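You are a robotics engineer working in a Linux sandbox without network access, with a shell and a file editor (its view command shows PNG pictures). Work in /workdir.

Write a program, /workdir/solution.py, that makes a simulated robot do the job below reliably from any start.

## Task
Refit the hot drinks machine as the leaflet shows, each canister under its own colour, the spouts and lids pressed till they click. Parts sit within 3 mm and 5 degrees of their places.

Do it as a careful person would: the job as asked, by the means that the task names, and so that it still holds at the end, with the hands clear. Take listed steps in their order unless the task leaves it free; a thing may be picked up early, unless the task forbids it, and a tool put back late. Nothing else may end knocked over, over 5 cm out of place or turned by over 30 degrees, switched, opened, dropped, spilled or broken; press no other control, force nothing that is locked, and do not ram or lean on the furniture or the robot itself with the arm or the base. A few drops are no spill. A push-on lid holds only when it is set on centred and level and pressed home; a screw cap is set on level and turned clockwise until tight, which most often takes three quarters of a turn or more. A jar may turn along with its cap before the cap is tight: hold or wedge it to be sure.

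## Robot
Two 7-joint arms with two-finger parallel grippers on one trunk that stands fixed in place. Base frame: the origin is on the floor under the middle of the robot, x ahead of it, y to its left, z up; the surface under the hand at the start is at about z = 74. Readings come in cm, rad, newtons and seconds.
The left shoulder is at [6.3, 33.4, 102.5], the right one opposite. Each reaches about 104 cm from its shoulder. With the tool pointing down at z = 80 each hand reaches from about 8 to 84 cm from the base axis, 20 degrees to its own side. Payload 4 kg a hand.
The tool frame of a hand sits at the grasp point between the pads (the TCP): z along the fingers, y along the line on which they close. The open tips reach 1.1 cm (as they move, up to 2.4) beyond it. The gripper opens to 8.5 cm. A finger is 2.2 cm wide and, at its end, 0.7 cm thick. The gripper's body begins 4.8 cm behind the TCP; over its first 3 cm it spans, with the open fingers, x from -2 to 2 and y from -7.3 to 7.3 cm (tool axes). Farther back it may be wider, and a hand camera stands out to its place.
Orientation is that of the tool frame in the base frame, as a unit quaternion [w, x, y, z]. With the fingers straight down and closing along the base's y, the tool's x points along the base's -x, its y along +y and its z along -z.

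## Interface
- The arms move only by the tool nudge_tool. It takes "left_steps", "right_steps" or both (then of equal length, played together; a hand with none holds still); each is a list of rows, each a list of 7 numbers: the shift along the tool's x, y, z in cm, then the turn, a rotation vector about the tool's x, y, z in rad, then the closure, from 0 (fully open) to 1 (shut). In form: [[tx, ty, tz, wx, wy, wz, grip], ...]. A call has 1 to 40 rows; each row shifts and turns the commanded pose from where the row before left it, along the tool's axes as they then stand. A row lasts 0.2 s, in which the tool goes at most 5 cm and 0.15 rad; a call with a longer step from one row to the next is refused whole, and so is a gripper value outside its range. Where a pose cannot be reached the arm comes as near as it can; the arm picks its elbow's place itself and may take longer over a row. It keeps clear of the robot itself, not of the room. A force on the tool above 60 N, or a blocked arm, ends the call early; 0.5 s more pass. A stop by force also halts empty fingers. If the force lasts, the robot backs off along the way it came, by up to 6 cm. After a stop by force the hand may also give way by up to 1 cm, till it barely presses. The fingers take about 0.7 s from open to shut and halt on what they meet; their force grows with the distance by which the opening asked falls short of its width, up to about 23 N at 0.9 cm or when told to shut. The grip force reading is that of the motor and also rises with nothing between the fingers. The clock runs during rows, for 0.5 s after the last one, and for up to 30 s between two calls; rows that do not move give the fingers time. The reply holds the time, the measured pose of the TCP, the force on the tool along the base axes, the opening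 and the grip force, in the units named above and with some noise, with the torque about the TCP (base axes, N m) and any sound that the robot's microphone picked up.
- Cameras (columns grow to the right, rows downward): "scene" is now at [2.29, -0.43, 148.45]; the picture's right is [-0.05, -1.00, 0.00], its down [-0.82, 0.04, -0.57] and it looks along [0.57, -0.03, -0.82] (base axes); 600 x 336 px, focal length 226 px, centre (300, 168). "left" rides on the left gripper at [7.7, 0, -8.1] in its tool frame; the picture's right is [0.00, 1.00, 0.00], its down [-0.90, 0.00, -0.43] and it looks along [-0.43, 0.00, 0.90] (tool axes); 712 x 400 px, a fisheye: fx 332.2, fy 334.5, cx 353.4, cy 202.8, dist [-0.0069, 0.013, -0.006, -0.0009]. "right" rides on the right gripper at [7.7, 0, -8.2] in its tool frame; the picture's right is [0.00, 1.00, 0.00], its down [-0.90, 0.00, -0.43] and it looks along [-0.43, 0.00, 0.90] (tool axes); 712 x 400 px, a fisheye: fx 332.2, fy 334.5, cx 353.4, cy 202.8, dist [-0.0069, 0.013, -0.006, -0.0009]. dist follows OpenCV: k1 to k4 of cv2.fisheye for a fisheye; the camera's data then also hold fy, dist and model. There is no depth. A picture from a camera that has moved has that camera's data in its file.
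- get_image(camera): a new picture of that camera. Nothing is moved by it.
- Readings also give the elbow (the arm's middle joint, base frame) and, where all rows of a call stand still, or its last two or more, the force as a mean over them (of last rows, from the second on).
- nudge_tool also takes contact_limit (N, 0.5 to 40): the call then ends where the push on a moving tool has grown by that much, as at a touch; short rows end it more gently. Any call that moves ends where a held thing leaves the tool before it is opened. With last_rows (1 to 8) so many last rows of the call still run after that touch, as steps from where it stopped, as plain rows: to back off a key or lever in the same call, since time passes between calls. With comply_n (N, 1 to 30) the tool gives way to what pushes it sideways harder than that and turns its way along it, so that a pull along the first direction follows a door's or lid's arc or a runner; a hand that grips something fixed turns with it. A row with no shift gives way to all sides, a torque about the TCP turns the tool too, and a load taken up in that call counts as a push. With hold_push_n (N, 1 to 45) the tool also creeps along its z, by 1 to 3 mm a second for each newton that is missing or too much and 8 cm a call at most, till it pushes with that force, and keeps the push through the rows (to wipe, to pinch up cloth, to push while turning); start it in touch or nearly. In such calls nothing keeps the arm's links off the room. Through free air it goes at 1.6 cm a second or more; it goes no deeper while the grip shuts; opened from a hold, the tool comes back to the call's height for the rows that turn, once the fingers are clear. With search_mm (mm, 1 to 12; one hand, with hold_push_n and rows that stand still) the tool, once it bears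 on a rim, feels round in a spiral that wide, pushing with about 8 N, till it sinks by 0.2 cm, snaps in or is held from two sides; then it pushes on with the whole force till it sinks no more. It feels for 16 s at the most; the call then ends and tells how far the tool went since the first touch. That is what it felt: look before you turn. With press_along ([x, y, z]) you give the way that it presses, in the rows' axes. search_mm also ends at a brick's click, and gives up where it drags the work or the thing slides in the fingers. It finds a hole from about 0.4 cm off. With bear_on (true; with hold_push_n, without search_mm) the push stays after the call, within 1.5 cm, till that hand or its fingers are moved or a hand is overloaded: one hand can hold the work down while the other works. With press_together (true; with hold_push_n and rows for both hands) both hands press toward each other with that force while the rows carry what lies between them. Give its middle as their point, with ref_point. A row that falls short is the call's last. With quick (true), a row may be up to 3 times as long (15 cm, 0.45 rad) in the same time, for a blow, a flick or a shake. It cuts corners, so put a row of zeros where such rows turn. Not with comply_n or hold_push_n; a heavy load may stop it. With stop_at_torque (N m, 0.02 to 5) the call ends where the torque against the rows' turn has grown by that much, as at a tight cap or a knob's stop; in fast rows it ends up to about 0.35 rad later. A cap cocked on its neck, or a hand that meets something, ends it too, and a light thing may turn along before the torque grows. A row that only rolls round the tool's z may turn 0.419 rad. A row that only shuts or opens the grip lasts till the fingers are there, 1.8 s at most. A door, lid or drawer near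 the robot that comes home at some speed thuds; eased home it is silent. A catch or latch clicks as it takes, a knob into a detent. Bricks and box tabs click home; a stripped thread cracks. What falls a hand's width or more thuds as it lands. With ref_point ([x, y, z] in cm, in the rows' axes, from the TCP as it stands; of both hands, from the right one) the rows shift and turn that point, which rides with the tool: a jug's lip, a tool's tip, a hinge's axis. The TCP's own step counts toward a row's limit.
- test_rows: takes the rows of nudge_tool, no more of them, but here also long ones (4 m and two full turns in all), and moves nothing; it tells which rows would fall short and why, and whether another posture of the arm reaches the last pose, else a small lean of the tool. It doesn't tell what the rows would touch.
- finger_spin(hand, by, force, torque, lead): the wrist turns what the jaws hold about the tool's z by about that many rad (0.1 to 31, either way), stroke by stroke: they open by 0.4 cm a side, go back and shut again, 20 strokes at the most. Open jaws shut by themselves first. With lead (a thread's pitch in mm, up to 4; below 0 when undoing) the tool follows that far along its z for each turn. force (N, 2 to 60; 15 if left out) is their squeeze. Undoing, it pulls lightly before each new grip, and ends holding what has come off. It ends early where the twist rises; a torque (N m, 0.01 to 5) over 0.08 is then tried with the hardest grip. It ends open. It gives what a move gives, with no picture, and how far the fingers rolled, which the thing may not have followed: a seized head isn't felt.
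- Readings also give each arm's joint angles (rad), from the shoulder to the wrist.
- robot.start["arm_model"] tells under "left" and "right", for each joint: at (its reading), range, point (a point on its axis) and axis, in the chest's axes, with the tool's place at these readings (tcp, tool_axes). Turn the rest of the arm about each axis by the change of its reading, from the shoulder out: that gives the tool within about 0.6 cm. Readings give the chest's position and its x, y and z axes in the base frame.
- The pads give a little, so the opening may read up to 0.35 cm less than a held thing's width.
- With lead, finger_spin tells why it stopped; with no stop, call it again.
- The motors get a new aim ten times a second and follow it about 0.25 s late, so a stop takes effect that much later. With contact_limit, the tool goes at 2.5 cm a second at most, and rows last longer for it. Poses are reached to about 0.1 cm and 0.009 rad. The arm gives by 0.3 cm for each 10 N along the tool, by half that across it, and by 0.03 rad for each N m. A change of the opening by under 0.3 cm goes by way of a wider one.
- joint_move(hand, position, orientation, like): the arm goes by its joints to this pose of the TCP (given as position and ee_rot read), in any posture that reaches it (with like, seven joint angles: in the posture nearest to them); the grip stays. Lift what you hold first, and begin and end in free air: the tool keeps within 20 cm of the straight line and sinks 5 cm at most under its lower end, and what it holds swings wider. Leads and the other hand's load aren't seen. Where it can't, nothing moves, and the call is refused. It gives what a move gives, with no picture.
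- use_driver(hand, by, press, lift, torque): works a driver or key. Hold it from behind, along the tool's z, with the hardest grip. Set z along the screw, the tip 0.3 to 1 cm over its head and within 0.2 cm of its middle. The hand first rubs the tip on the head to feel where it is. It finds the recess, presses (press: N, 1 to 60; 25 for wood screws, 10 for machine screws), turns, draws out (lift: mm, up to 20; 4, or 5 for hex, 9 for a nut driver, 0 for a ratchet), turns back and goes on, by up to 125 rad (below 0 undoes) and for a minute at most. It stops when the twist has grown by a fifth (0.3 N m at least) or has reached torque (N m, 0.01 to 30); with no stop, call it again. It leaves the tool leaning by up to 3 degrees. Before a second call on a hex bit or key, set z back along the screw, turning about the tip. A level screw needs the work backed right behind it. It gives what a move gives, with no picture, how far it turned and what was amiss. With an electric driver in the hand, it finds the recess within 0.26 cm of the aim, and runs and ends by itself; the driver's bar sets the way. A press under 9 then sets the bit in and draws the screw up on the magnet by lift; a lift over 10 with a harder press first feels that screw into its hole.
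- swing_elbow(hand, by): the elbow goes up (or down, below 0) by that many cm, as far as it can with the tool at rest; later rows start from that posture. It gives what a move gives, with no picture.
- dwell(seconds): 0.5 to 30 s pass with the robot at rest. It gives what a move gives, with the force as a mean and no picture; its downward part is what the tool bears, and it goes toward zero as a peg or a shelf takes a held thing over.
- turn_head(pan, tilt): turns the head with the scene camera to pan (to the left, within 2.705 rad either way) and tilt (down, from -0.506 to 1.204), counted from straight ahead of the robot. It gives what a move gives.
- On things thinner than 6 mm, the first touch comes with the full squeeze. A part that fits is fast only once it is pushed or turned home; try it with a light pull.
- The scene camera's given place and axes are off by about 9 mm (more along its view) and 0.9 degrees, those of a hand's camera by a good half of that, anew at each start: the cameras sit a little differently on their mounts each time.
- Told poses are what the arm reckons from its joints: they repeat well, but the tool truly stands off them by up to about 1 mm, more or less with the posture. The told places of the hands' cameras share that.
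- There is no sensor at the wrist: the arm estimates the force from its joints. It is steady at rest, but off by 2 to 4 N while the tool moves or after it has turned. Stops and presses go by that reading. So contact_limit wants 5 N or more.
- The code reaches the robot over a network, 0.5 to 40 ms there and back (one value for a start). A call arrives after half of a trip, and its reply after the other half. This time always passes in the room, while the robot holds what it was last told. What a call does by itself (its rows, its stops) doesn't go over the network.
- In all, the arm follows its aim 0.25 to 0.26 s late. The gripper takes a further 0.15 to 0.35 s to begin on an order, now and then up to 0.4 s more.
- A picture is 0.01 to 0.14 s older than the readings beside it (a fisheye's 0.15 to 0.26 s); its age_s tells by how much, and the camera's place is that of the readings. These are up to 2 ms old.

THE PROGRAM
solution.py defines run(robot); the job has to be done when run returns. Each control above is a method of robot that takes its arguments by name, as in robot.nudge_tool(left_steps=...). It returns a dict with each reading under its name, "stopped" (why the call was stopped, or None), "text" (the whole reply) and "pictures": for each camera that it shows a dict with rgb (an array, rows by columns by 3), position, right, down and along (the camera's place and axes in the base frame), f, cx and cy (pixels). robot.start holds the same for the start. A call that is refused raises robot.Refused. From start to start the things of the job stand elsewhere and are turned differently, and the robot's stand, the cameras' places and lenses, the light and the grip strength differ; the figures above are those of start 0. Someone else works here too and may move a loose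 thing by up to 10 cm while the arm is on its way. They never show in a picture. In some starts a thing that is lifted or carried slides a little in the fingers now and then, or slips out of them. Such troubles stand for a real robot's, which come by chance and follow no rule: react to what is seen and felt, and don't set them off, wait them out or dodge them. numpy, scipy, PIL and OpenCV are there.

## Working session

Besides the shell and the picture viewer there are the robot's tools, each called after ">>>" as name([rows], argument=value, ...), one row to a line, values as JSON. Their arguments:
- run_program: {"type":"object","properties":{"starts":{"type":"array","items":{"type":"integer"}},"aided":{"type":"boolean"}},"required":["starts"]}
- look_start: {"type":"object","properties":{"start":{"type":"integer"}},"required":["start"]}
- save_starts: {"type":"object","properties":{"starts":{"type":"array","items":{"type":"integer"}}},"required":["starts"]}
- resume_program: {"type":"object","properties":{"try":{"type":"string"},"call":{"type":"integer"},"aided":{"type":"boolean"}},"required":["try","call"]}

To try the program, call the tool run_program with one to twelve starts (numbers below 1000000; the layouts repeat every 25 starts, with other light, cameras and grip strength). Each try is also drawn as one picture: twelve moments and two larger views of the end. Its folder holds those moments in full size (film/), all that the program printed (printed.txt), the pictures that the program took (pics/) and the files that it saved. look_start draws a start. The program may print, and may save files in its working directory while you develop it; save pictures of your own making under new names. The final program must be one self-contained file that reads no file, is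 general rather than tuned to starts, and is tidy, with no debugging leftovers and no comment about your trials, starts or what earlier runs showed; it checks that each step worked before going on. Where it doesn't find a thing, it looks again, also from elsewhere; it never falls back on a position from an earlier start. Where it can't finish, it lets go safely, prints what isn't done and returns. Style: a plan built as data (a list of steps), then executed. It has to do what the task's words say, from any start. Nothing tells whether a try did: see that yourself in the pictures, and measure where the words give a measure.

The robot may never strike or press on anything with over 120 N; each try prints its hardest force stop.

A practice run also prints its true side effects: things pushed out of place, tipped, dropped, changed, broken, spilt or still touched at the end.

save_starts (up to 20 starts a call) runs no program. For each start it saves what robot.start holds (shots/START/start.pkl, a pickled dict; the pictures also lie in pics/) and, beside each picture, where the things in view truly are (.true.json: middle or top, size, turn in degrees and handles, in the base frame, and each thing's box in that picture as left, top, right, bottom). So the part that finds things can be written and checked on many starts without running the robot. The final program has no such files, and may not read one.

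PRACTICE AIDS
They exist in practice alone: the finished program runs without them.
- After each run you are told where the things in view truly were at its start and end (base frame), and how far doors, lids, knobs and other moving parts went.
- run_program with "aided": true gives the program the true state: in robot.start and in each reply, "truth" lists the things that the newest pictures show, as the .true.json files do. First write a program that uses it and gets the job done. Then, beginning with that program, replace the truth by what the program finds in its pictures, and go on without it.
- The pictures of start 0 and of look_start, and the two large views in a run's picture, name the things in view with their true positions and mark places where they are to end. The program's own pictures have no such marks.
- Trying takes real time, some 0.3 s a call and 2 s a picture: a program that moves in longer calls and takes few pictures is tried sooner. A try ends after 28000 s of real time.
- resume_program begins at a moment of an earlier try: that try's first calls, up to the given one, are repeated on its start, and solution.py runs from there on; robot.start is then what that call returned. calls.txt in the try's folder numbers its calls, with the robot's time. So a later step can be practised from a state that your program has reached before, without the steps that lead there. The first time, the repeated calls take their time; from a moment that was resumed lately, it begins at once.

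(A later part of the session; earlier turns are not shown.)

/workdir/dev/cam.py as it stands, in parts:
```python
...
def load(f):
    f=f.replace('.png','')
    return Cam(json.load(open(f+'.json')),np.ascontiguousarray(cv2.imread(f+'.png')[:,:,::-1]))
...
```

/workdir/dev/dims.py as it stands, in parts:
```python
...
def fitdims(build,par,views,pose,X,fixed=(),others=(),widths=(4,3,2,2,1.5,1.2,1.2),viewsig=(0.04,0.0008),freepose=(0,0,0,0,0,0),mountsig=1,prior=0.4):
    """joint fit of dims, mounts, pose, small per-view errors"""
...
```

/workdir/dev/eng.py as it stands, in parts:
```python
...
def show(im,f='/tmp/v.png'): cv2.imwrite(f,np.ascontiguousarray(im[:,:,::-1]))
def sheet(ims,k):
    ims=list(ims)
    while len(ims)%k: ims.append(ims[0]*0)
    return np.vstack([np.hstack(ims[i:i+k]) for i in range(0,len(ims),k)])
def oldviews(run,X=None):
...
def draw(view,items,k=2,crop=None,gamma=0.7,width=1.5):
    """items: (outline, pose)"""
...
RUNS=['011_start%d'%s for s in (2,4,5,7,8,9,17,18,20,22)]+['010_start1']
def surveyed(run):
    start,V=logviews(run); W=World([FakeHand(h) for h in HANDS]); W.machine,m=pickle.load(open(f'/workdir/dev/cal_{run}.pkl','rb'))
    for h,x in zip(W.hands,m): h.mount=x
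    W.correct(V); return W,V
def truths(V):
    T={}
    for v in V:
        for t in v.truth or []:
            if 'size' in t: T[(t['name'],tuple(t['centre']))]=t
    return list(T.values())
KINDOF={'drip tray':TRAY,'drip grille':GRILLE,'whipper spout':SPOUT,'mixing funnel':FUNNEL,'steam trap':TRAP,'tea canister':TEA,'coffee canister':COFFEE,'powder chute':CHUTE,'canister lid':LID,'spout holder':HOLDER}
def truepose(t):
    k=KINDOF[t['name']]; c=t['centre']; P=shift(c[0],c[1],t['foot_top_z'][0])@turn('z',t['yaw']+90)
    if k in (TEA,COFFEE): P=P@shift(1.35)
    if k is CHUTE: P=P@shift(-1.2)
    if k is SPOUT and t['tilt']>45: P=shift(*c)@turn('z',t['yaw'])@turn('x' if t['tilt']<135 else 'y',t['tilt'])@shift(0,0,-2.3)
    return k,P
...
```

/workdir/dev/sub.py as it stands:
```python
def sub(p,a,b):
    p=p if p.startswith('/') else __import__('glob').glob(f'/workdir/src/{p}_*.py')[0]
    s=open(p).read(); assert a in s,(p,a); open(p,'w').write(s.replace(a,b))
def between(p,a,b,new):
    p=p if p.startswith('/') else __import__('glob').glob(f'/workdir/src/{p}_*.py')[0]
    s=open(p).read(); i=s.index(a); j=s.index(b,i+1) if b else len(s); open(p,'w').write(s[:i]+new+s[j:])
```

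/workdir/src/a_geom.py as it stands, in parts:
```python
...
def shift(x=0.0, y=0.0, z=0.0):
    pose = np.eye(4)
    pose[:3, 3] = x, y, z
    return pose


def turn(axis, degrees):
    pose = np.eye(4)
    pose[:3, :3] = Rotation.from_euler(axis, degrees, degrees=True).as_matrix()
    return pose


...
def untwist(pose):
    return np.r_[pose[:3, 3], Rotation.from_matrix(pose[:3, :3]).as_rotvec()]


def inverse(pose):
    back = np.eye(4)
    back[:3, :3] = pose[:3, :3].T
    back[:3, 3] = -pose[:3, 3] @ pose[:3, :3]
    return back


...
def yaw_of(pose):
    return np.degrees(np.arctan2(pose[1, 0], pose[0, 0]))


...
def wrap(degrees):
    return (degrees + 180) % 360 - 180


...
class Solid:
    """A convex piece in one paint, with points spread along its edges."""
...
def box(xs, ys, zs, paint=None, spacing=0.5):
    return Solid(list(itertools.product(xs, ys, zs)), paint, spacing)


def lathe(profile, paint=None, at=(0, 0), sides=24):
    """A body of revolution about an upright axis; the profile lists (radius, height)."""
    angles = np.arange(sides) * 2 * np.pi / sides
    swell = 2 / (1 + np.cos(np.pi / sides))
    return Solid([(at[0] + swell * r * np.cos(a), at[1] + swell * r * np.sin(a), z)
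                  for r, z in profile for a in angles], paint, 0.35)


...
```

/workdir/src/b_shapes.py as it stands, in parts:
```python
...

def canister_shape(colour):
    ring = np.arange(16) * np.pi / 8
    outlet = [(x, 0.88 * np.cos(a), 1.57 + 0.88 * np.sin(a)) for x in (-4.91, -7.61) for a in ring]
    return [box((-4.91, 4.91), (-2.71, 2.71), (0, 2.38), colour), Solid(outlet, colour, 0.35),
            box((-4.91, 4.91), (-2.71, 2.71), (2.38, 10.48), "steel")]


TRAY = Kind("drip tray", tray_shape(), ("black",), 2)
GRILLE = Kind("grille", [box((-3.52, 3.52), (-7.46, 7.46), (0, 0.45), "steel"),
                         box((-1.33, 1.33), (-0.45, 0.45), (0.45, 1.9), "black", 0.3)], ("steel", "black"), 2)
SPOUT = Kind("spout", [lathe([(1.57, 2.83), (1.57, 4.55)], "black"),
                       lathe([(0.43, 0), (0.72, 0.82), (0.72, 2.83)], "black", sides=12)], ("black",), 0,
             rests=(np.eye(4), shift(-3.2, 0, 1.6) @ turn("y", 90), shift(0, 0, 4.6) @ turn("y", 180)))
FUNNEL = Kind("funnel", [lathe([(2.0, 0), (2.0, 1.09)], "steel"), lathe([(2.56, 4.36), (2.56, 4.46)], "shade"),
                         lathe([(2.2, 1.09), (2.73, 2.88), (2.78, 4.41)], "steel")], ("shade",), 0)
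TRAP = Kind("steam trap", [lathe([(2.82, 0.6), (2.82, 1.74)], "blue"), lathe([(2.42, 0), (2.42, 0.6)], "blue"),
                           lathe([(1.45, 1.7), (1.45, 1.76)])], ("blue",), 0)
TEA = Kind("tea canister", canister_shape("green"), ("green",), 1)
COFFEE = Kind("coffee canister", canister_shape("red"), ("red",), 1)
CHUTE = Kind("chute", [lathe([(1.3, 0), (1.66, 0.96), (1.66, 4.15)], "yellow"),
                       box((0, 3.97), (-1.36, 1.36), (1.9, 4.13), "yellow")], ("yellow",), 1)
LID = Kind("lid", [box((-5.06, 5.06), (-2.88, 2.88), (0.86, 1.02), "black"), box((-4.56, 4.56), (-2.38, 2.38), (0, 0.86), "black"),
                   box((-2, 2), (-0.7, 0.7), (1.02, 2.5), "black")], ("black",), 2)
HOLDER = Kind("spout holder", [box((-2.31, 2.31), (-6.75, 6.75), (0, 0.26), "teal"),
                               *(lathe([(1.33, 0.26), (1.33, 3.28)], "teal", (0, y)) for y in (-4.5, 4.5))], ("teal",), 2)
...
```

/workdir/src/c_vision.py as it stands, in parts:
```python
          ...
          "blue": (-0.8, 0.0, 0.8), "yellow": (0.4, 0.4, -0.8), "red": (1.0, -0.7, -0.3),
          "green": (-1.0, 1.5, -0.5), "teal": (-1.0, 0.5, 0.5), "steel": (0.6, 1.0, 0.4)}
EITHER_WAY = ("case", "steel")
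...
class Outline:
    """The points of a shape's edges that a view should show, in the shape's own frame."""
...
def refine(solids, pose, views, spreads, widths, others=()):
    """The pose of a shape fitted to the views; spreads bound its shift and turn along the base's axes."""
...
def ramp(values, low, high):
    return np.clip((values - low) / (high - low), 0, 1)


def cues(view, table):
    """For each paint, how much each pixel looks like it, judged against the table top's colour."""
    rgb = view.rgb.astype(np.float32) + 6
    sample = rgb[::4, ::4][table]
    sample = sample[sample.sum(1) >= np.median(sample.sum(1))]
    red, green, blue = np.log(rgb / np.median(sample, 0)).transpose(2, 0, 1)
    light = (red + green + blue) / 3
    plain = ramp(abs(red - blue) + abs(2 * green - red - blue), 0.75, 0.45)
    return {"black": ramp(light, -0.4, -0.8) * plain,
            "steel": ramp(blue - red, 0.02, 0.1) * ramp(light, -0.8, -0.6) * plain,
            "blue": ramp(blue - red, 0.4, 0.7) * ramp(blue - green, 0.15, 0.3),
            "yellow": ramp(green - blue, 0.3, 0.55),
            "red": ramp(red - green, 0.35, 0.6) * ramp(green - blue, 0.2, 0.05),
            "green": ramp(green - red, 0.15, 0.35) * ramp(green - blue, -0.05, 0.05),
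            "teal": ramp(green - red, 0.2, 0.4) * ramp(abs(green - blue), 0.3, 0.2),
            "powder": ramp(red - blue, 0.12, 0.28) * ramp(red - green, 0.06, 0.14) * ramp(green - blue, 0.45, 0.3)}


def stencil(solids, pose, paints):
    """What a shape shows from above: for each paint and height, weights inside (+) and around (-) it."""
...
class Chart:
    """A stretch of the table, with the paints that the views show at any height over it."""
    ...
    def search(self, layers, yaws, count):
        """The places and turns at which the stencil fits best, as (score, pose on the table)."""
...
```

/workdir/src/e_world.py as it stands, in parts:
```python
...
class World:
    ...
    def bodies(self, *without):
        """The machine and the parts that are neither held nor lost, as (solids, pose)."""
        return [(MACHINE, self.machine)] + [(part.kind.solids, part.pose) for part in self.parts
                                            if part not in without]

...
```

View /tmp/v.png

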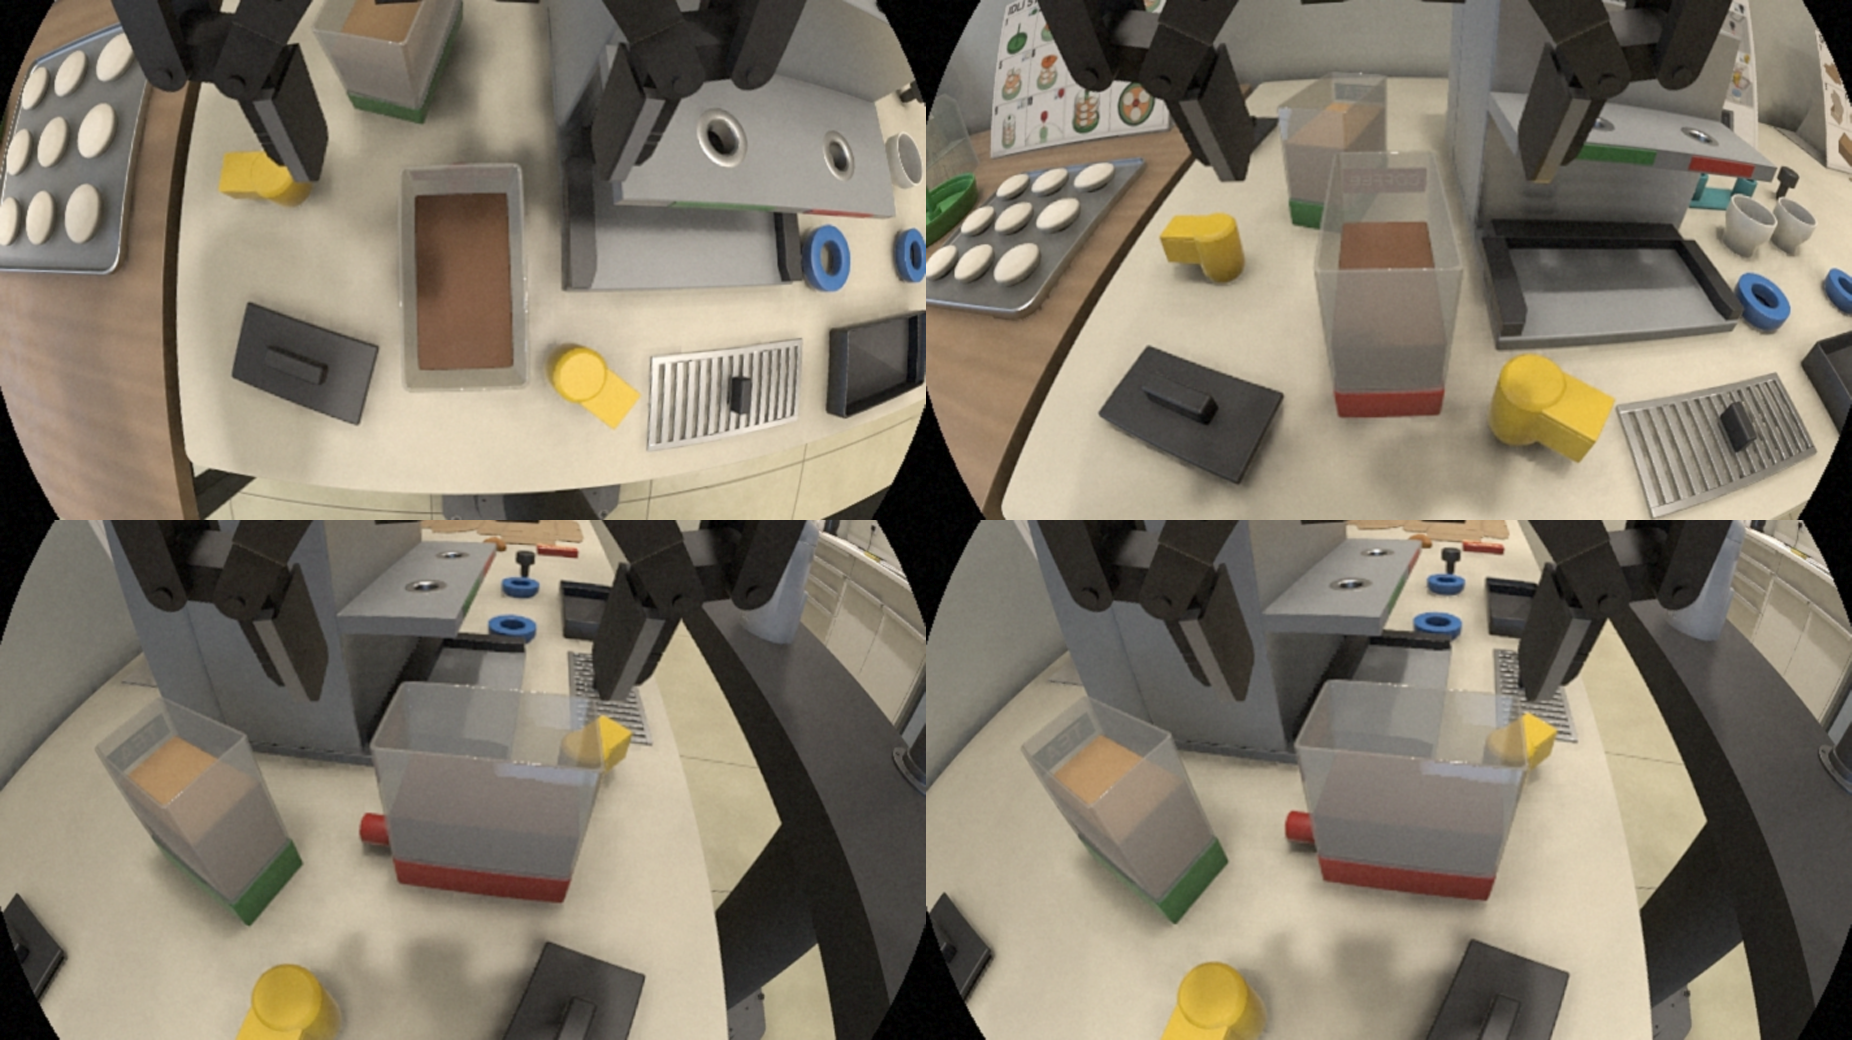

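```bash
cd /workdir/dev && export OMP_NUM_THREADS=1 && python3 - <<'E'
from sub import *
sub('c','"steel": (0.6, 1.0, 0.4)}','"steel": (0.6, 1.0, 0.4),\n          "powder": (0.9, 0.0, -0.9)}')
E
cat > t.py <<'E'
from dims import *
X=pickle.load(open('cal0c.pkl','rb'))[0]
V=[v for v in oldviews('006_start0') if v.name=='can']; V5=oldviews('005_start0')
def can(l,w,h,o,oz,r,H,pl,pw,ph,col='red'):
    a=np.arange(16)*np.pi/8; t=0.18
    return [box((-l,l),(-w,w),(0,h),col),Solid([(x,r*np.cos(q),oz+r*np.sin(q)) for x in (-l,-o) for q in a],col,0.35),box((-pl,pl),(-pw,pw),(h,ph),'powder')]+[box((s*l,s*(l-t)),(-w,w),(h,H),'steel') for s in(-1,1)]+[box((-l,l),(s*w,s*(w-t)),(h,H),'steel') for s in(-1,1)]
P=dict(l=4.91,w=2.71,h=2.38,o=7.61,oz=1.57,r=.88,H=10.48,pl=4.65,pw=2.45,ph=7)
vs=V[:3]+V5[8:9]+V5[11:14]
par,pose,_,_=fitdims(can,P,vs,shift(46.9,16.7,74)@turn('z',182)@shift(1.35),X,freepose=(.5,.5,0,0,0,.03),mountsig=1e-4,widths=(6,5,4,3,2,2,1.5,1.5),prior=.4)
sol=can(**par); ims=[draw(v,[(Outline(sol,pose,v),pose)],k=3,crop=400) for v in vs[:4]]
for r in ('011_start8','011_start2'):
    W,V=surveyed(r)
    for t in truths(V):
        if t['name'].endswith('canister'):
            k,p=truepose(t); col='green' if k is TEA else 'red'; X={h.name:h.mount for h in W.hands}
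            vs=[v for v in V[2:7]]
            b=lambda **a:can(**a,col=col)
            pa,p2,_,_=fitdims(b,par,vs,p,X,others=W.bodies(),freepose=(.3,.3,0,0,0,.02),mountsig=1e-4,widths=(4,3,2,2,1.5,1.5),prior=.3)
            print(r,t['name'],untwist(inverse(p)@p2))
            ims.append(draw(vs[3],[(Outline(b(**pa),p2,vs[3],W.bodies()),p2)],k=4,crop=400))
show(sheet(ims,4))
E
python3 t.py
```

```text
l=4.91, w=2.73, h=2.38, o=7.60±0.03, oz=1.51±0.04, r=0.88, H=10.44, pl=4.76±0.04, pw=2.52±0.04, ph=5.86±0.05
pose [45.581 16.616 74.   ] [   0.      0.   -178.44] res 0.25 viewerr [0.04  0.031 0.016 0.    0.    0.   ]
l=4.84, w=2.65, h=2.38±0.05, o=7.63±0.04, oz=1.59±0.06, r=0.89, H=10.41±0.05, pl=4.76±0.04, pw=2.78±0.11, ph=7.07±0.15
pose [74.734 13.269 74.   ] [-0.   -0.   -8.68] res 0.351 viewerr [0.005 0.008 0.005 0.    0.    0.   ]
011_start8 tea canister [-0.079 -0.134  0.    -0.    -0.     0.006]
l=4.89, w=2.69, h=2.38±0.04, o=7.54±0.05, oz=1.58±0.13, r=0.86±0.04, H=10.43±0.03, pl=4.74±0.20, pw=2.54±0.15, ph=5.85±0.19
pose [68.763 25.904 74.   ] [ -0.     0.   179.57] res 0.285 viewerr [0.018 0.019 0.009 0.    0.    0.   ]
011_start8 coffee canister [ 0.087  0.196  0.     0.     0.    -0.008]
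l=4.90, w=2.75, h=2.42±0.07, o=7.58±0.06, oz=1.37±0.19, r=0.88±0.04, H=10.44±0.05, pl=4.76±0.30, pw=2.94±0.10, ph=6.00±0.29
pose [60.187 30.908 74.   ] [  0.    -0.   170.32] res 0.399 viewerr [0.006 0.014 0.002 0.    0.    0.   ]
011_start2 tea canister [-0.137  0.104 -0.    -0.    -0.     0.006]
l=4.84, w=2.70, h=2.38±0.06, o=7.57±0.06, oz=1.56±0.06, r=0.88, H=10.49±0.05, pl=4.76±0.23, pw=2.51±0.13, ph=5.85±0.18
pose [65.085 41.289 74.   ] [ 0.   -0.   -7.83] res 0.277 viewerr [0.013 0.012 0.005 0.    0.    0.   ]
011_start2 coffee canister [ 0.051 -0.016  0.     0.    -0.     0.003]
```

View /tmp/v.png

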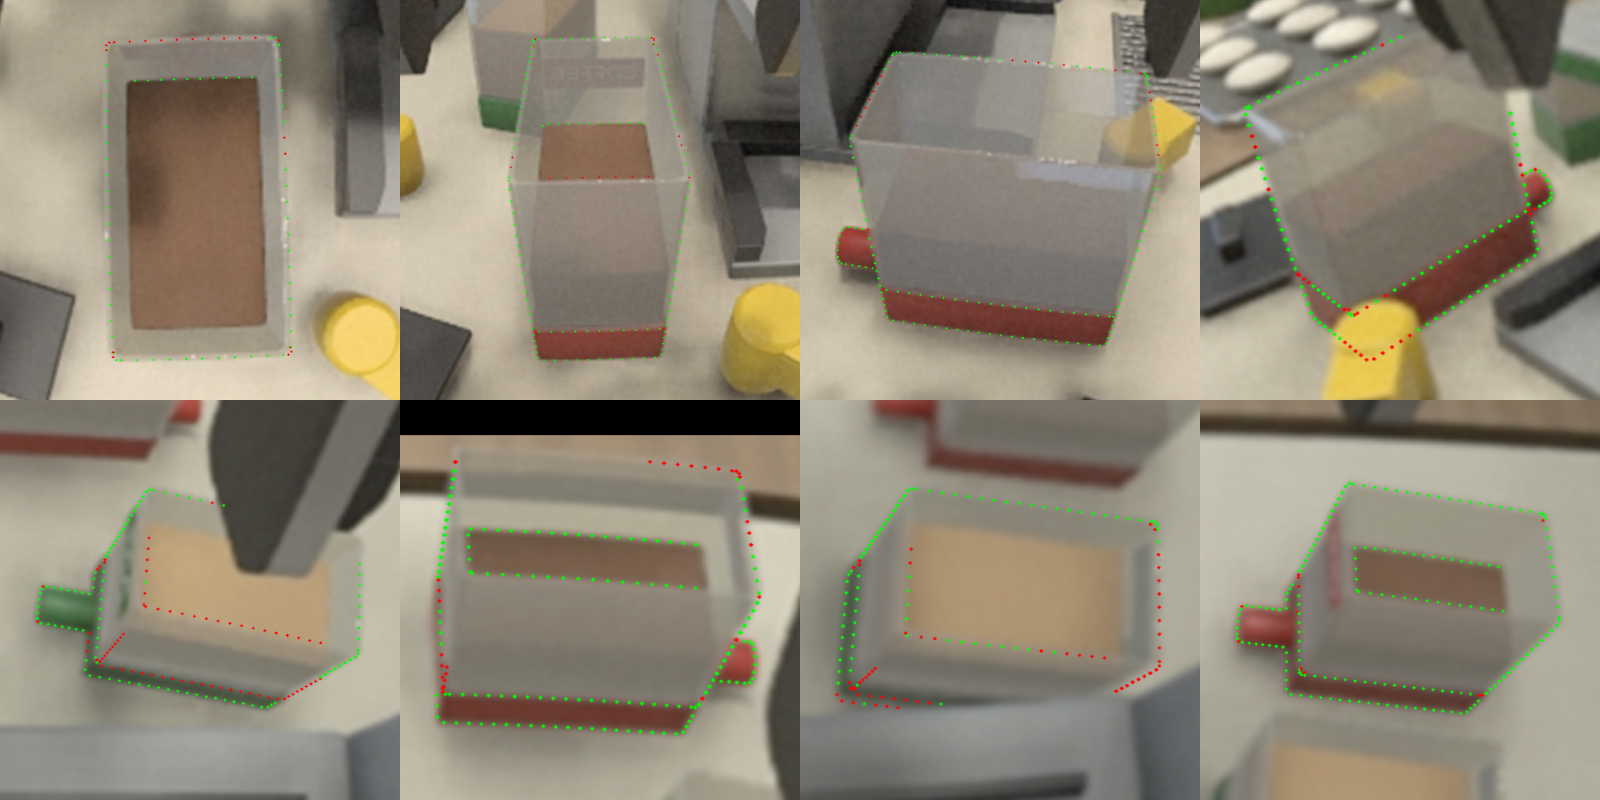

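```bash
cd /workdir/dev && export OMP_NUM_THREADS=1 && cat > t.py <<'E'
from dims import *
import io,contextlib
def can(l,w,h,o,oz,r,H,pl,pw,ph,col='red'):
    a=np.arange(16)*np.pi/8; t=0.12
    return [box((-l,l),(-w,w),(0,h),col),Solid([(x,r*np.cos(q),oz+r*np.sin(q)) for x in (-l,-o) for q in a],col,0.35),box((-pl,pl),(-pw,pw),(ph-.1,ph),'powder')]+[box((s*l,s*(l-t)),(-w,w),(h,H),'steel') for s in(-1,1)]+[box((-l,l),(s*w,s*(w-t)),(h,H),'steel') for s in(-1,1)]
P=dict(l=4.91,w=2.72,h=2.38,o=7.61,oz=1.55,r=.88,H=10.45,pl=4.6,pw=2.4,ph=6.3)
for r in RUNS:
    W,V=surveyed(r); out=[]
    for t in sorted(truths(V),key=lambda t:t['name']):
        if t['name'].endswith('canister'):
            k,p=truepose(t); col='green' if k is TEA else 'red'; X={h.name:h.mount for h in W.hands}
            b=lambda **a:can(**a,col=col)
            with contextlib.redirect_stdout(io.StringIO()):
              pa,p2,_,_=fitdims(b,P,V[0:1]+V[2:7],p,X,fixed=('l','w','h','o','oz','r','H'),others=W.bodies(),freepose=(.1,.1,0,0,0,.01),mountsig=1e-4,widths=(4,3,2,2,1.5,1.5),prior=.5)
            out+=[t['name'][:3],np.round([pa['pl'],pa['pw'],pa['ph']],2)]
    print(r,*out)
E
python3 t.py
```

```text
011_start2 cof [4.63 2.43 5.93] tea [4.75 2.5  7.45]
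011_start4 cof [4.67 2.49 5.88] tea [4.84 2.53 7.48]
011_start5 cof [4.73 2.47 5.85] tea [4.6  2.9  6.72]
011_start7 cof [4.77 2.51 5.84] tea [4.65 2.49 7.6 ]
011_start8 cof [4.8  2.53 5.78] tea [4.74 2.54 7.44]
011_start9 cof [4.74 2.36 5.83] tea [4.76 2.54 7.44]
011_start17 cof [4.49 2.38 6.06] tea [4.99 2.58 7.27]
011_start18 cof [4.55 2.44 6.04] tea [4.74 2.59 7.42]
011_start20 cof [4.64 2.38 6.12] tea [4.65 2.47 7.57]
011_start22 cof [4.7  2.44 5.85] tea [4.77 2.53 7.39]
010_start1 cof [4.64 2.25 6.19] tea [4.8  2.56 7.33]
```

```bash
cd /workdir/dev && export OMP_NUM_THREADS=1 && python3 - <<'E'
from sub import *
between('b','def canister_shape','TRAY =','''def canister_shape(colour, level):
    ring = np.arange(16) * np.pi / 8
    outlet = [(x, 0.88 * np.cos(a), 1.55 + 0.88 * np.sin(a)) for x in (-4.91, -7.61) for a in ring]
    walls = [box((side * 4.76, side * 4.91), (-2.72, 2.72), (2.38, 10.45), "steel") for side in (-1, 1)]
    walls += [box((-4.91, 4.91), (side * 2.55, side * 2.72), (2.38, 10.45), "steel") for side in (-1, 1)]
    return [box((-4.91, 4.91), (-2.72, 2.72), (0, 2.38), colour), Solid(outlet, colour, 0.35),
            box((-4.73, 4.73), (-2.52, 2.52), (level - 0.1, level), "powder"), *walls]


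''')
sub('b','canister_shape("green"), ("green",), 1)','canister_shape("green", 7.45), ("green", "powder"), 1)')
sub('b','canister_shape("red"), ("red",), 1)','canister_shape("red", 5.85), ("red", "powder"), 1)')
sub('b','''lathe([(2.0, 0), (2.0, 1.09)], "steel"), lathe([(2.56, 4.36), (2.56, 4.46)], "shade"),
                         lathe([(2.2, 1.09), (2.73, 2.88), (2.78, 4.41)], "steel")], ("shade",), 0)''','''lathe([(2.0, 0), (2.0, 1.09)], "steel"), lathe([(2.56, 4.36), (2.56, 4.46)], "shade"),
                         lathe([(2.2, 1.09), (2.73, 2.88), (2.78, 4.41)], "steel")], ("shade",), 0)''')
sub('c','''            "blue": ramp''','''            "shade": (ramp(blue - red, 0.0, 0.08) + ramp(light, -0.1, -0.35)) / 2 * ramp(light, -1.2, -0.9) * plain,
            "blue": ramp''')
E
cat > det.py <<'E'
from eng import *
import time
def run1(r):
    W,V=surveyed(r); m=W.machine[:3,3]; t0=time.time()
    C=Chart(V,(m[0]-27,m[0]+42),(m[1]-52,m[1]+46),W.table,W.bodies())
    T=[truepose(t) for t in truths(V) if t['name'] in KINDOF]; out=[r]
    for kind in (HOLDER,TEA,COFFEE,CHUTE,TRAP,TRAY,GRILLE,LID,FUNNEL,SPOUT):
        row=[]; others=W.bodies()+[(k.solids,p) for k,p in T if k in (HOLDER,TEA,COFFEE,CHUTE,TRAP,TRAY,GRILLE,LID,FUNNEL,SPOUT)[:(HOLDER,TEA,COFFEE,CHUTE,TRAP,TRAY,GRILLE,LID,FUNNEL,SPOUT).index(kind)]]
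        n=sum(k is kind for k,p in T)
        for ri,rest in enumerate(kind.rests):
            folds=kind.folds or (0 if abs(rest[2,2])>.9 else 1)
            yaws=np.arange(0,360/folds,10) if folds else [0]
            for sc,pose in C.search(stencil(kind.solids,rest,kind.paints),yaws,n+3):
                p,share,cnt=refine(kind.solids,pose@rest,V,(.6,.6,.3*(kind is SPOUT),0,0,.12*bool(folds)),((5,4),(3,2,1.5)),others)
                d=min([(np.linalg.norm((p@shift(0,0,2)-q@shift(0,0,2))[:3,3]),wrap((yaw_of(p)-yaw_of(q))*kind.folds)/max(1,kind.folds)) for k,q in T if k is kind])
                row.append(f"{'*' if d[0]<1.5 else ''}{ri if kind is SPOUT else ''}|{sc:.2f},{share:.2f},{cnt}"+(f"({d[0]:.2f},{d[1]:.0f})" if d[0]<1.5 else ''))
        out.append(f'  {kind.name[:6]} '+' '.join(row))
    return '\n'.join(out)+f' {time.time()-t0:.0f}s'
from multiprocessing import Pool
for o in Pool(2).map(run1,sys.argv[1:]): print(o)
E
python3 det.py 011_start{2,4,5,8,9,18}
```

```text
011_start2
  spout  *|0.84,0.95,642(0.17,-0)
  tea ca *|0.53,0.78,914(0.16,0) |0.37,0.60,1076 |0.22,0.22,658 |0.20,0.19,1299
  coffee *|0.63,0.90,1016(0.14,0) |0.34,0.63,829 |0.27,0.18,1526 |0.26,0.15,1465
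  chute *|0.88,0.84,526(0.14,1) *|0.86,0.88,427(0.16,-1) |0.83,0.42,539
  steam  *|0.85,0.86,632(0.22,0) *|0.82,0.88,597(0.11,0) |0.13,0.06,554 |0.12,0.13,610 |0.12,0.12,649
  drip t *|0.69,0.89,1649(0.14,-1) |0.53,0.46,955 |0.53,0.32,1003 |0.50,0.43,871
  grille *|0.60,0.79,860(0.16,0) |0.39,0.12,904 |0.35,0.32,398 |0.33,0.19,1003
  lid *|0.88,0.78,697(0.15,-0) *|0.87,0.85,664(0.10,-1) |0.68,0.30,375 |0.65,0.30,206 |0.64,0.27,334
  funnel |0.46,0.15,285 *|0.45,0.78,810(0.25,0) *|0.39,0.72,636(0.12,0) |0.34,0.21,579 |0.32,0.17,729
  spout *0|0.90,0.92,275(0.25,0) *0|0.80,0.91,264(0.21,0) 0|0.52,0.16,139 0|0.49,0.28,265 0|0.49,0.33,59 1|0.64,0.23,162 *1|0.64,0.28,285(1.45,0) *1|0.60,0.31,296(1.22,0) 1|0.57,0.32,277 1|0.56,0.17,127 *2|0.84,0.36,272(1.30,0) *2|0.68,0.34,260(1.03,0) 2|0.60,0.23,268 2|0.57,0.21,148 2|0.53,0.29,266 15s
011_start4
  spout  *|0.58,0.77,603(0.08,-0) |0.45,0.36,545
  tea ca *|0.63,0.81,1244(0.10,-0) |0.32,0.59,1714 |0.24,0.31,1073 |0.24,0.28,1438
  coffee *|0.52,0.83,1580(0.10,-0) |0.37,0.62,1117 |0.22,0.18,697 |0.22,0.31,1041
  chute *|0.87,0.82,286(0.17,2) *|0.81,0.94,532(0.08,1) |0.34,0.08,313
  steam  *|0.82,0.87,606(0.07,0) *|0.80,0.82,666(0.09,0) |0.13,0.11,663 |0.12,0.10,599 |0.12,0.08,608
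  drip t *|0.71,0.91,1666(0.08,-0) |0.51,0.36,1605 |0.49,0.42,1069 |0.47,0.22,1970
  grille *|0.59,0.86,980(0.02,0) |0.41,0.36,181 |0.34,0.32,702 |0.34,0.38,623
  lid *|0.91,0.73,756(0.23,-0) *|0.88,0.91,732(0.19,0) |0.68,0.33,215 |0.65,0.30,224 |0.62,0.37,535
  funnel *|0.45,0.79,848(0.07,0) |0.35,0.43,79 *|0.34,0.76,708(0.04,0) |0.33,0.45,256 |0.33,0.19,617
  spout *0|0.80,0.90,431(0.05,0) *0|0.76,0.76,281(0.10,0) 0|0.59,0.35,54 0|0.52,0.36,308 0|0.49,0.13,183 1|0.66,0.32,231 1|0.64,0.59,43 1|0.63,0.41,269 1|0.58,0.40,294 1|0.55,0.16,229 *2|0.68,0.35,429(0.95,0) *2|0.68,0.33,287(0.68,0) 2|0.59,0.59,41 2|0.53,0.37,311 2|0.51,0.11,221 15s
011_start5
  spout  *|0.76,0.76,636(0.17,-0)
  tea ca |0.42,0.28,343 |0.32,0.17,158 |0.29,0.19,652 |0.26,0.24,146
  coffee *|0.57,0.88,969(0.11,1) |0.35,0.20,1451 |0.33,0.32,1353 |0.27,0.29,606
  chute *|0.94,0.84,356(0.14,-1) |0.87,0.43,388 *|0.83,0.95,477(0.06,0) |0.10,0.02,49
  steam  *|0.85,0.88,590(0.10,0) *|0.79,0.84,627(0.18,0) |0.13,0.09,590 |0.12,0.12,603 |0.12,0.07,578
  drip t *|0.72,0.91,1715(0.09,0) |0.51,0.33,1846 |0.49,0.28,1514 |0.47,0.25,723
  grille *|0.63,0.84,941(0.11,-0) |0.36,0.30,515 |0.34,0.30,497 |0.34,0.10,384
  lid *|0.92,0.82,794(0.19,0) *|0.88,0.88,587(0.13,0) |0.67,0.26,226 |0.61,0.28,226 |0.58,0.46,334
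  funnel *|0.57,0.82,869(0.12,0) *|0.45,0.80,779(0.07,0) |0.34,0.21,869 |0.33,0.21,766 |0.30,0.20,821
  spout *0|0.84,0.93,273(0.13,0) *0|0.79,0.94,295(0.08,0) 0|0.60,0.10,136 0|0.55,0.09,130 0|0.52,0.25,187 1|0.60,0.13,156 1|0.60,0.31,229 *1|0.58,0.28,328(0.96,0) 1|0.55,0.13,177 1|0.55,0.33,116 *2|0.68,0.36,289(1.17,0) 2|0.56,0.31,204 *2|0.56,0.37,194(1.23,0) 2|0.51,0.26,311 2|0.50,0.00,0 14s
011_start8
  spout  *|0.82,0.86,641(0.04,-0) |0.18,0.26,631
  tea ca *|0.75,0.81,1242(0.11,1) |0.38,0.22,1675 |0.32,0.24,828 |0.31,0.58,1724
  coffee *|0.51,0.83,1549(0.15,0) |0.34,0.70,990 |0.31,0.23,739 |0.20,0.22,1301
  chute *|0.87,0.85,512(0.21,0) *|0.87,0.90,429(0.14,-0) |0.82,0.44,521 |0.82,0.45,394
  steam  *|0.88,0.89,552(0.09,0) *|0.85,0.88,574(0.07,0) |0.15,0.15,539 |0.13,0.16,293 |0.13,0.06,625
  drip t *|0.69,0.88,1724(0.10,-0) |0.49,0.43,762 |0.47,0.15,1822 |0.47,0.08,1543
  grille *|0.68,0.82,990(0.05,0) |0.36,0.20,764 |0.34,0.13,437 |0.33,0.32,323
  lid *|0.87,0.88,753(0.24,0) *|0.87,0.90,683(0.12,-0) |0.64,0.25,225 |0.64,0.34,382 |0.62,0.25,223
  funnel *|0.54,0.81,856(0.14,0) *|0.39,0.79,699(0.15,0) |0.36,0.21,739 |0.34,0.21,861 |0.31,0.43,623
  spout *0|0.89,0.92,308(0.12,0) *0|0.57,0.29,279(0.70,0) 0|0.55,0.03,135 0|0.53,0.29,308 0|0.53,0.24,266 *1|0.81,0.88,323(0.79,0) 1|0.64,0.37,262 1|0.62,0.34,300 1|0.57,0.31,337 1|0.55,0.02,133 *2|0.84,0.35,286(1.16,0) 2|0.73,0.49,268 2|0.59,0.38,263 2|0.56,0.26,322 2|0.53,0.11,187 15s
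011_start9
  spout  *|0.67,0.86,656(0.19,-0)
  tea ca *|0.65,0.84,1294(0.15,0) |0.40,0.66,1052 |0.40,0.66,1050 |0.31,0.29,788
  coffee *|0.45,0.78,1022(0.14,-180) |0.34,0.69,1051 |0.30,0.24,678 |0.20,0.21,1158
  chute *|0.83,0.94,319(0.12,0) *|0.82,0.96,521(0.17,1)
  steam  *|0.83,0.89,628(0.16,0) *|0.81,0.86,643(0.09,0) |0.12,0.12,600 |0.12,0.13,643 |0.12,0.08,655
  drip t *|0.69,0.91,1815(0.12,0) |0.51,0.33,1023 |0.51,0.38,1677 |0.51,0.34,1961
  grille *|0.64,0.86,957(0.13,0) |0.35,0.21,358 |0.34,0.40,594 |0.33,0.33,96
  lid *|0.91,0.88,734(0.24,0) *|0.86,0.93,666(0.15,-0) |0.69,0.29,355 |0.67,0.27,225 |0.66,0.23,192
  funnel *|0.51,0.77,808(0.09,0) *|0.50,0.81,794(0.06,0) |0.35,0.24,728 |0.32,0.23,824 |0.29,0.27,771
  spout *0|0.65,0.83,362(0.20,0) 0|0.56,0.33,253 *0|0.55,0.84,189(0.13,0) 0|0.53,0.15,136 0|0.53,0.29,319 *1|0.66,0.34,185(1.32,0) 1|0.61,0.37,256 1|0.57,0.18,130 1|0.57,0.39,328 1|0.57,0.20,111 *2|0.65,0.54,143(1.27,0) 2|0.57,0.27,338 2|0.55,0.40,259 *2|0.52,0.25,341(0.29,0) 2|0.52,0.54,103 14s
011_start18
  spout  *|0.84,0.91,525(0.05,-0)
  tea ca *|0.43,0.68,1194(0.02,-180) |0.32,0.61,1568 |0.24,0.25,1351 |0.23,0.26,1551
  coffee *|0.45,0.87,1273(0.05,0) |0.38,0.68,951 |0.25,0.21,827 |0.23,0.25,1459
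  chute *|0.88,0.88,507(0.05,0) |0.83,0.44,523 *|0.78,0.94,485(0.07,-1) |0.25,0.02,414
  steam  *|0.84,0.93,658(0.09,0) *|0.78,0.93,483(0.03,0) |0.12,0.15,664 |0.12,0.07,665 |0.12,0.08,649
  drip t *|0.69,0.89,1629(0.09,-0) |0.50,0.43,1705 |0.48,0.45,1177 |0.47,0.24,1617
  grille *|0.64,0.87,1030(0.09,-0) |0.37,0.25,173 |0.34,0.38,652 |0.33,0.29,160
  lid *|0.86,0.77,693(0.07,0) *|0.74,0.72,685(0.10,-0) |0.64,0.35,588 |0.63,0.06,169 |0.62,0.28,225
  funnel *|0.48,0.82,866(0.12,0) |0.45,0.19,211 |0.37,0.48,507 |0.36,0.15,280 *|0.34,0.75,614(0.07,0)
  spout *0|0.69,0.96,349(0.12,0) 0|0.60,0.12,118 0|0.50,0.35,374 0|0.50,0.12,95 0|0.48,0.37,97 1|0.62,0.15,93 1|0.61,0.15,132 1|0.60,0.50,231 1|0.56,0.16,255 1|0.56,0.37,216 *2|0.59,0.34,347(1.01,0) 2|0.59,0.16,120 *2|0.56,0.91,218(0.11,0) 2|0.53,0.10,258 2|0.53,0.58,114 14s
```

```bash
cd /workdir && tail -75 runs/009_start0/solution.py | cut -c1-220; python3 - <<'E'
import pickle
d=pickle.load(open('/workdir/shots/0/start.pkl','rb')); print(d['arm_model']['left']['range'],d['arm_model']['right']['range'])
E
```

```text
DOWN=np.diag([-1.,1,-1])
CAM=np.array([7.7,0,-8.1])
def tool(yaw=0,pitch=0): return Rz(yaw)@Ry(-pitch)@DOWN
class B:
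    def __init__(s,robot):
        s.r=robot; s.last=robot.start; s.grip={'left':0,'right':0}; s.shots=[]
    def pose(s,h): return np.array(s.last[h+'_position']),quat_R(s.last[h+'_ee_rot'])
    def rows(s,h,p,R,grip=None,step=4.0,rs=0.12):
        p0,R0=s.pose(h); p=np.array(p,float)
        if grip is not None: s.grip[h]=grip
        rv=Rot.from_matrix(R0.T@R).as_rotvec()
        n=max(1,int(np.ceil(max(np.linalg.norm(p-p0)/step,np.linalg.norm(rv)/rs))))
        out=[];Rc=R0
        for i in range(n):
            out.append([*map(float,Rc.T@(p-p0)/n),*map(float,rv/n),s.grip[h]]); Rc=Rc@Rot.from_rotvec(rv/n).as_matrix()
        return out
    def go(s,h,p,R=None,grip=None,step=4.0,**k):
        if R is None: R=s.pose(h)[1]
        rows=s.rows(h,p,R,grip,step)
        for i in range(0,len(rows),40):
            s.last=s.r.nudge_tool(**{h+'_steps':rows[i:i+40]},**k)
            if s.last['stopped']: break
        q,Q=s.pose(h)
        if s.last['stopped'] or np.linalg.norm(q-p)>0.25: print('go',h,np.round(p,2),'err',np.round(q-p,2),np.round(np.degrees(Rot.from_matrix(Q@R.T).as_rotvec()),2),s.last['stopped'],s.last[h+'_force'])
        return s.last
    def shot(s,h,name=''):
        r=s.r.get_image(camera=h); r['pose']=s.pose(h); r['last']={k:v for k,v in s.last.items() if k!='pictures'}
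        s.shots.append((name,h,r)); return r
    def camgo(s,h,c,R): return s.go(h,np.array(c)-R@CAM,R)
    def save(s): pickle.dump(s.shots,open('shots.pkl','wb'))
def tip(w): return np.sqrt(5.75**2-(w/2-0.57)**2)-3.3
def G(w): return float(np.clip(1-w/8.5,0,1))
def info(b,h,tag):
    r=b.last; extra=[l for l in r['text'].split('\n') if not l.startswith(('left_','right_','chest','head','time','left j','right j'))]
    print(tag,r.get('time_s'),r[h+'_position'],'F',r[h+'_force'],'T',r[h+'_ft_torque'],'w',r[h+'_grip_width'],r[h+'_grip_force'],extra,[k for k in r if not k.startswith(('left','right','chest','head','time','stopped','te
def setgrip(b,h,g):
    b.grip[h]=g; b.last=b.r.nudge_tool(**{h+'_steps':[[0,0,0,0,0,0,g]]}); info(b,h,'grip %.2f'%g)
def rel(b,h,d,step=0.4,**k):
    p,R=b.pose(h); n=max(1,int(np.ceil(np.linalg.norm(d)/step)))
    b.last=b.r.nudge_tool(**{h+'_steps':[[*map(float,R.T@np.array(d)/n),0,0,0,b.grip[h]]]*n},**k); info(b,h,f'rel {d} {k}')
def press(b,h,f,d=(0,0,-1),n=8,**k):
    p,R=b.pose(h)
    b.last=b.r.nudge_tool(**{h+'_steps':[[0,0,0,0,0,0,b.grip[h]]]*n},hold_push_n=f,press_along=[float(x) for x in R.T@np.array(d)],**k); info(b,h,f'press {f}')
def truth(b,h,name):
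    r=b.shot(h,name)
    print('TRUTH',[(t['name'],t['centre'],t['yaw'],t['tilt'],t['foot_top_z']) for t in r.get('truth',[]) if name in t['name']])
def run(robot):
    b=B(robot); A={h:Arm(robot.start,h) for h in HANDS}
    def T(p,yaw,lean): return shift(*p)@pointing(yaw,lean)
    def Q(h): return np.array(b.last[h+'_joint angles'])
    def jm(h,pose,like):
        t=b.last['time_s']; q0=Q(h); w=time.time()
        try: b.last=robot.joint_move(hand=h,position=pose[:3,3].tolist(),orientation=R_quat(pose[:3,:3]),like=[float(x) for x in like])
        except robot.Refused as e: print('REFUSED',e); return
        fk=A[h].forward(Q(h))[0][0]; p,R=b.pose(h)
        path=A[h].forward(np.linspace(q0,like,20))[0]
        print('jm dt %.1f real %.1f'%(b.last['time_s']-t,time.time()-w),'dq %.2f'%abs(like-q0).max(),'qerr',np.round(Q(h)-like,2),'perr',np.round(p-pose[:3,3],2),'fk',np.round(fk[:3,3]-p,2),'minz %.0f'%path[:,2,3].min(),
    for h in HANDS:
        q=np.array([-1.0,0.0,0,1.6,0,1.5,1.5]); P=A[h].forward(q)[0][0]; print(h,np.round(P,2)); jm(h,P,q)
    print(b.last['text'])
    h='right'
    for p,yaw,lean,seed in [([40,-20,100],0,0,[.5,.5,0,1.2,0,1.5,2.6]),([42,-20,100],0,0,[.5,.5,0,1.2,0,1.5,2.6]),([42,-20,100],0,0,[0,.8,-.8,1.2,0.5,1.5,2.6]),([60,-30,100],180,-25,[0,.5,0,1.2,0,1.5,0]),([40,0,100],90,0
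        P=T(p,yaw,lean); q,ok=A[h].solve(P,np.array(seed),60); print(p,yaw,lean,ok,np.round(q,2))
        if ok[0]: jm(h,P,q[0])
    # their tracking against mine
    jm(h,T([40,-20,100],0,0),A[h].solve(T([40,-20,100],0,0),np.array([.5,.5,0,1.2,0,1.5,2.6]))[0][0])
    for p,yaw,lean in [([40,-20,88],0,0),([60,-30,95],-60,0),([40,0,100],-150,-20),([40,-20,100],0,0)]:
        p0,R0=b.pose(h); P0=shift(*p0); P0[:3,:3]=R0; P=T(p,yaw,lean); q=Q(h); rv=Rotation.from_matrix(R0.T@P[:3,:3]).as_rotvec()
        for s in np.linspace(0,1,15):
            M=shift(*(p0+s*(P[:3,3]-p0))); M[:3,:3]=R0@Rotation.from_rotvec(rv*s).as_matrix(); q=A[h].solve(M,q,margin=0.0)[0][0]
        w=time.time(); t=b.last['time_s']; b.go(h,p,P[:3,:3]); print('rows',Q(h),np.round(Q(h)-q,2),b.last['time_s']-t,time.time()-w)
    w=time.time(); r=robot.test_rows(right_steps=b.rows(h,[95,-20,100],tool(),step=40)); print(r,time.time()-w)
    r=robot.test_rows(right_steps=b.rows(h,[45,-20,100],tool(),step=40)); print(r)
    r=robot.test_rows(right_steps=b.rows(h,[10,-10,90],tool(),step=10)); print(r)
    b.go(h,[28,-10,115],tool(-180,0)); w=time.time(); b.shot(h); print(time.time()-w); b.go(h,[28,-10,115],tool(-180,40)); b.shot(h);  b.go(h,[38,-10,100],tool(-180,30)); b.shot(h); b.save()
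[[-3.05433, 3.05433], [-2.19911, 2.19911], [-3.05433, 3.05433], [0.03491, 2.53073], [-3.05433, 3.05433], [-2.04204, 2.04204], [-3.05433, 3.05433]] [[-3.05433, 3.05433], [-2.19911, 2.19911], [-3.05433, 3.05433], [0.03491, 2.53073], [-3.05433, 3.05433], [-2.04204, 2.04204], [-3.05433, 3.05433]]
```

```bash
cd /workdir && tail -42 runs/008_start0/solution.py | cut -c1-200; grep -h -i "contact\|touch" runs/008_start0/printed.txt | cut -c1-330 | head -5
```

```text
    print(tag,r.get('time_s'),r[h+'_position'],'F',r[h+'_force'],'T',r[h+'_ft_torque'],'w',r[h+'_grip_width'],r[h+'_grip_force'],extra,[k for k in r if not k.startswith(('left','right','chest','head',
def setgrip(b,h,g):
    b.grip[h]=g; b.last=b.r.nudge_tool(**{h+'_steps':[[0,0,0,0,0,0,g]]}); info(b,h,'grip %.2f'%g)
def rel(b,h,d,step=0.4,**k):
    p,R=b.pose(h); n=max(1,int(np.ceil(np.linalg.norm(d)/step)))
    b.last=b.r.nudge_tool(**{h+'_steps':[[*map(float,R.T@np.array(d)/n),0,0,0,b.grip[h]]]*n},**k); info(b,h,f'rel {d} {k}')
def press(b,h,f,d=(0,0,-1),n=8,**k):
    p,R=b.pose(h)
    b.last=b.r.nudge_tool(**{h+'_steps':[[0,0,0,0,0,0,b.grip[h]]]*n},hold_push_n=f,press_along=[float(x) for x in R.T@np.array(d)],**k); info(b,h,f'press {f}')
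def truth(b,h,name):
    r=b.shot(h,name)
    print('TRUTH',[(t['name'],t['centre'],t['yaw'],t['tilt'],t['foot_top_z']) for t in r.get('truth',[]) if name in t['name']])
def run(robot):
    b=B(robot); h='right'; MX=51.72; b.grip[h]=G(5)
    for src,y in (([56.1,-19.3],4.4),([56.67,-28.18],-4.4)):
        b.go(h,[44,-20,100],tool(),0); b.go(h,[*src,90]); b.go(h,[*src,78.8],step=2); setgrip(b,h,1); rel(b,h,[0,0,18],3); truth(b,h,'funnel')
        b.go(h,[MX,y,98]); b.go(h,[MX,y,94]); rel(b,h,[0,0,-3.5],0.2,contact_limit=6); truth(b,h,'funnel')
        rel(b,h,[0,0,-1.5],0.1,contact_limit=15)
        setgrip(b,h,G(7)); rel(b,h,[0,0,8],2); truth(b,h,'funnel')
    for src,y in (([47.04,-14.6],4.4),([47.2,-30.9],-4.4)):
        b.go(h,[44,-20,102],tool(-70),G(7.2)); b.go(h,[*src,90]); b.go(h,[*src,76.7],step=2); setgrip(b,h,1); rel(b,h,[0,0,22],3); truth(b,h,'trap')
        b.go(h,[MX,y,99],tool()); b.go(h,[MX,y,95.5]); rel(b,h,[0,0,-3.5],0.2,contact_limit=6); truth(b,h,'trap')
        if y>0: rel(b,h,[0,0,-1.5],0.1,contact_limit=15)
        else:
            press(b,h,15); rel(b,h,[0,0,0.01]); rel(b,h,[0,0,0.3]);  rel(b,h,[0,0,0.3])
        setgrip(b,h,G(7)); rel(b,h,[0,0,8],2); truth(b,h,'trap')
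    b.go(h,[38,-30,110]); h='left'
    # tea canister: yaw 73 -> outlet toward +x; turn it round by the wrist, tool upright
    c=np.array([63.7,20.4])-1.35*np.array([np.cos(np.radians(-17)),np.sin(np.radians(-17))])
    b.go(h,[45,30,110],tool(80),0); b.go(h,[*c,100],tool(163)); b.go(h,[*c,84],step=2); setgrip(b,h,1); rel(b,h,[0,0,24],3); truth(b,h,'tea')
    b.go(h,[52,20,108],tool(80)); b.go(h,[52,20,108],tool(0)); b.go(h,[MX+10.25,4.4,107]); b.go(h,[MX+10.25,4.4,105.5]); truth(b,h,'tea')
    rel(b,h,[0,0,-3],0.2,contact_limit=6); truth(b,h,'tea'); rel(b,h,[0,0,-1.5],0.1,contact_limit=15); setgrip(b,h,G(7)); rel(b,h,[0,0,4],2); rel(b,h,[-10,0,2],2); truth(b,h,'tea')
    # chute: arm along its frame's +y turned by yaw
    a=np.radians(-3+90); c=np.array([52.6,30.2])-1.2*np.array([np.cos(a),np.sin(a)])
    b.go(h,[45,30,105],tool(87),G(5.5)); b.go(h,[*c,90]); b.go(h,[*c,78.8],step=2); setgrip(b,h,1); rel(b,h,[0,0,22],3); truth(b,h,'chute')
    b.go(h,[48,20,102],tool(0)); b.go(h,[MX,4.4,102]); b.go(h,[MX,4.4,99.5]); truth(b,h,'chute'); rel(b,h,[0,0,-4],0.2,contact_limit=6); truth(b,h,'chute')
    rel(b,h,[0,0,-1.5],0.1,contact_limit=15); setgrip(b,h,G(5)); rel(b,h,[-1,0,6],2); truth(b,h,'chute')
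    # lid
    c=[40.05,27.87]; b.go(h,[42,25,105],tool(74.2),G(3)); b.go(h,[*c,88]); b.go(h,[*c,77.75],step=2); setgrip(b,h,1); rel(b,h,[0,0,32],3); truth(b,h,'lid')
    b.go(h,[50,10,110],tool(0)); b.go(h,[MX+10.25,4.4,110]); b.go(h,[MX+10.25,4.4,108.6]); truth(b,h,'lid'); rel(b,h,[0,0,-2.5],0.2,contact_limit=6); truth(b,h,'lid')
    rel(b,h,[0,0,-1.5],0.1,contact_limit=15); rel(b,h,[0,0,-1.5],0.1,contact_limit=25); setgrip(b,h,G(3)); rel(b,h,[-2,0,3],2); rel(b,h,[-10,0,2],2); truth(b,h,'')
    b.save()
rel [0, 0, -3.5] {'contact_limit': 6} 157.6 [51.67, 4.45, 93.21] F [-0.2, -1.0, 1.0] T [0.09, -0.22, 0.0] w 5.65 23.3 ["stopped in row 7 (right hand): the force on the tool changed by as much as was asked; the commanded pose now lies on the row's line, as far along as the tool got"] []
rel [0, 0, -1.5] {'contact_limit': 15} 161.2 [51.73, 4.44, 92.31] F [3.7, -1.3, 8.9] T [0.07, 0.41, 0.07] w 5.6 22.9 [] []
rel [0, 0, -3.5] {'contact_limit': 6} 178.9 [51.73, -4.38, 92.18] F [-0.3, 1.1, 3.6] T [-0.08, -0.2, 0.04] w 5.65 23.0 ["stopped in row 12 (right hand): the force on the tool changed by as much as was asked; the commanded pose now lies on the row's line, as far along as the tool got"] []
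rel [0, 0, -1.5] {'contact_limit': 15} 181.6 [51.74, -4.38, 92.18] F [0.5, -0.7, 0.1] T [0.1, -0.13, -0.03] w 5.65 23.1 ["stopped in row 11 (right hand): the force on the tool changed by as much as was asked; the commanded pose now lies on the row's line, as far along as the tool got"] []
rel [0, 0, -3.5] {'contact_limit': 6} 200.6 [51.69, 4.36, 93.95] F [1.0, 0.4, 1.3] T [-0.02, 0.13, -0.02] w 5.75 22.0 ["stopped in row 11 (right hand): the force on the tool changed by as much as was asked; the commanded pose now lies on the row's line, as far along as the tool got"] []
```

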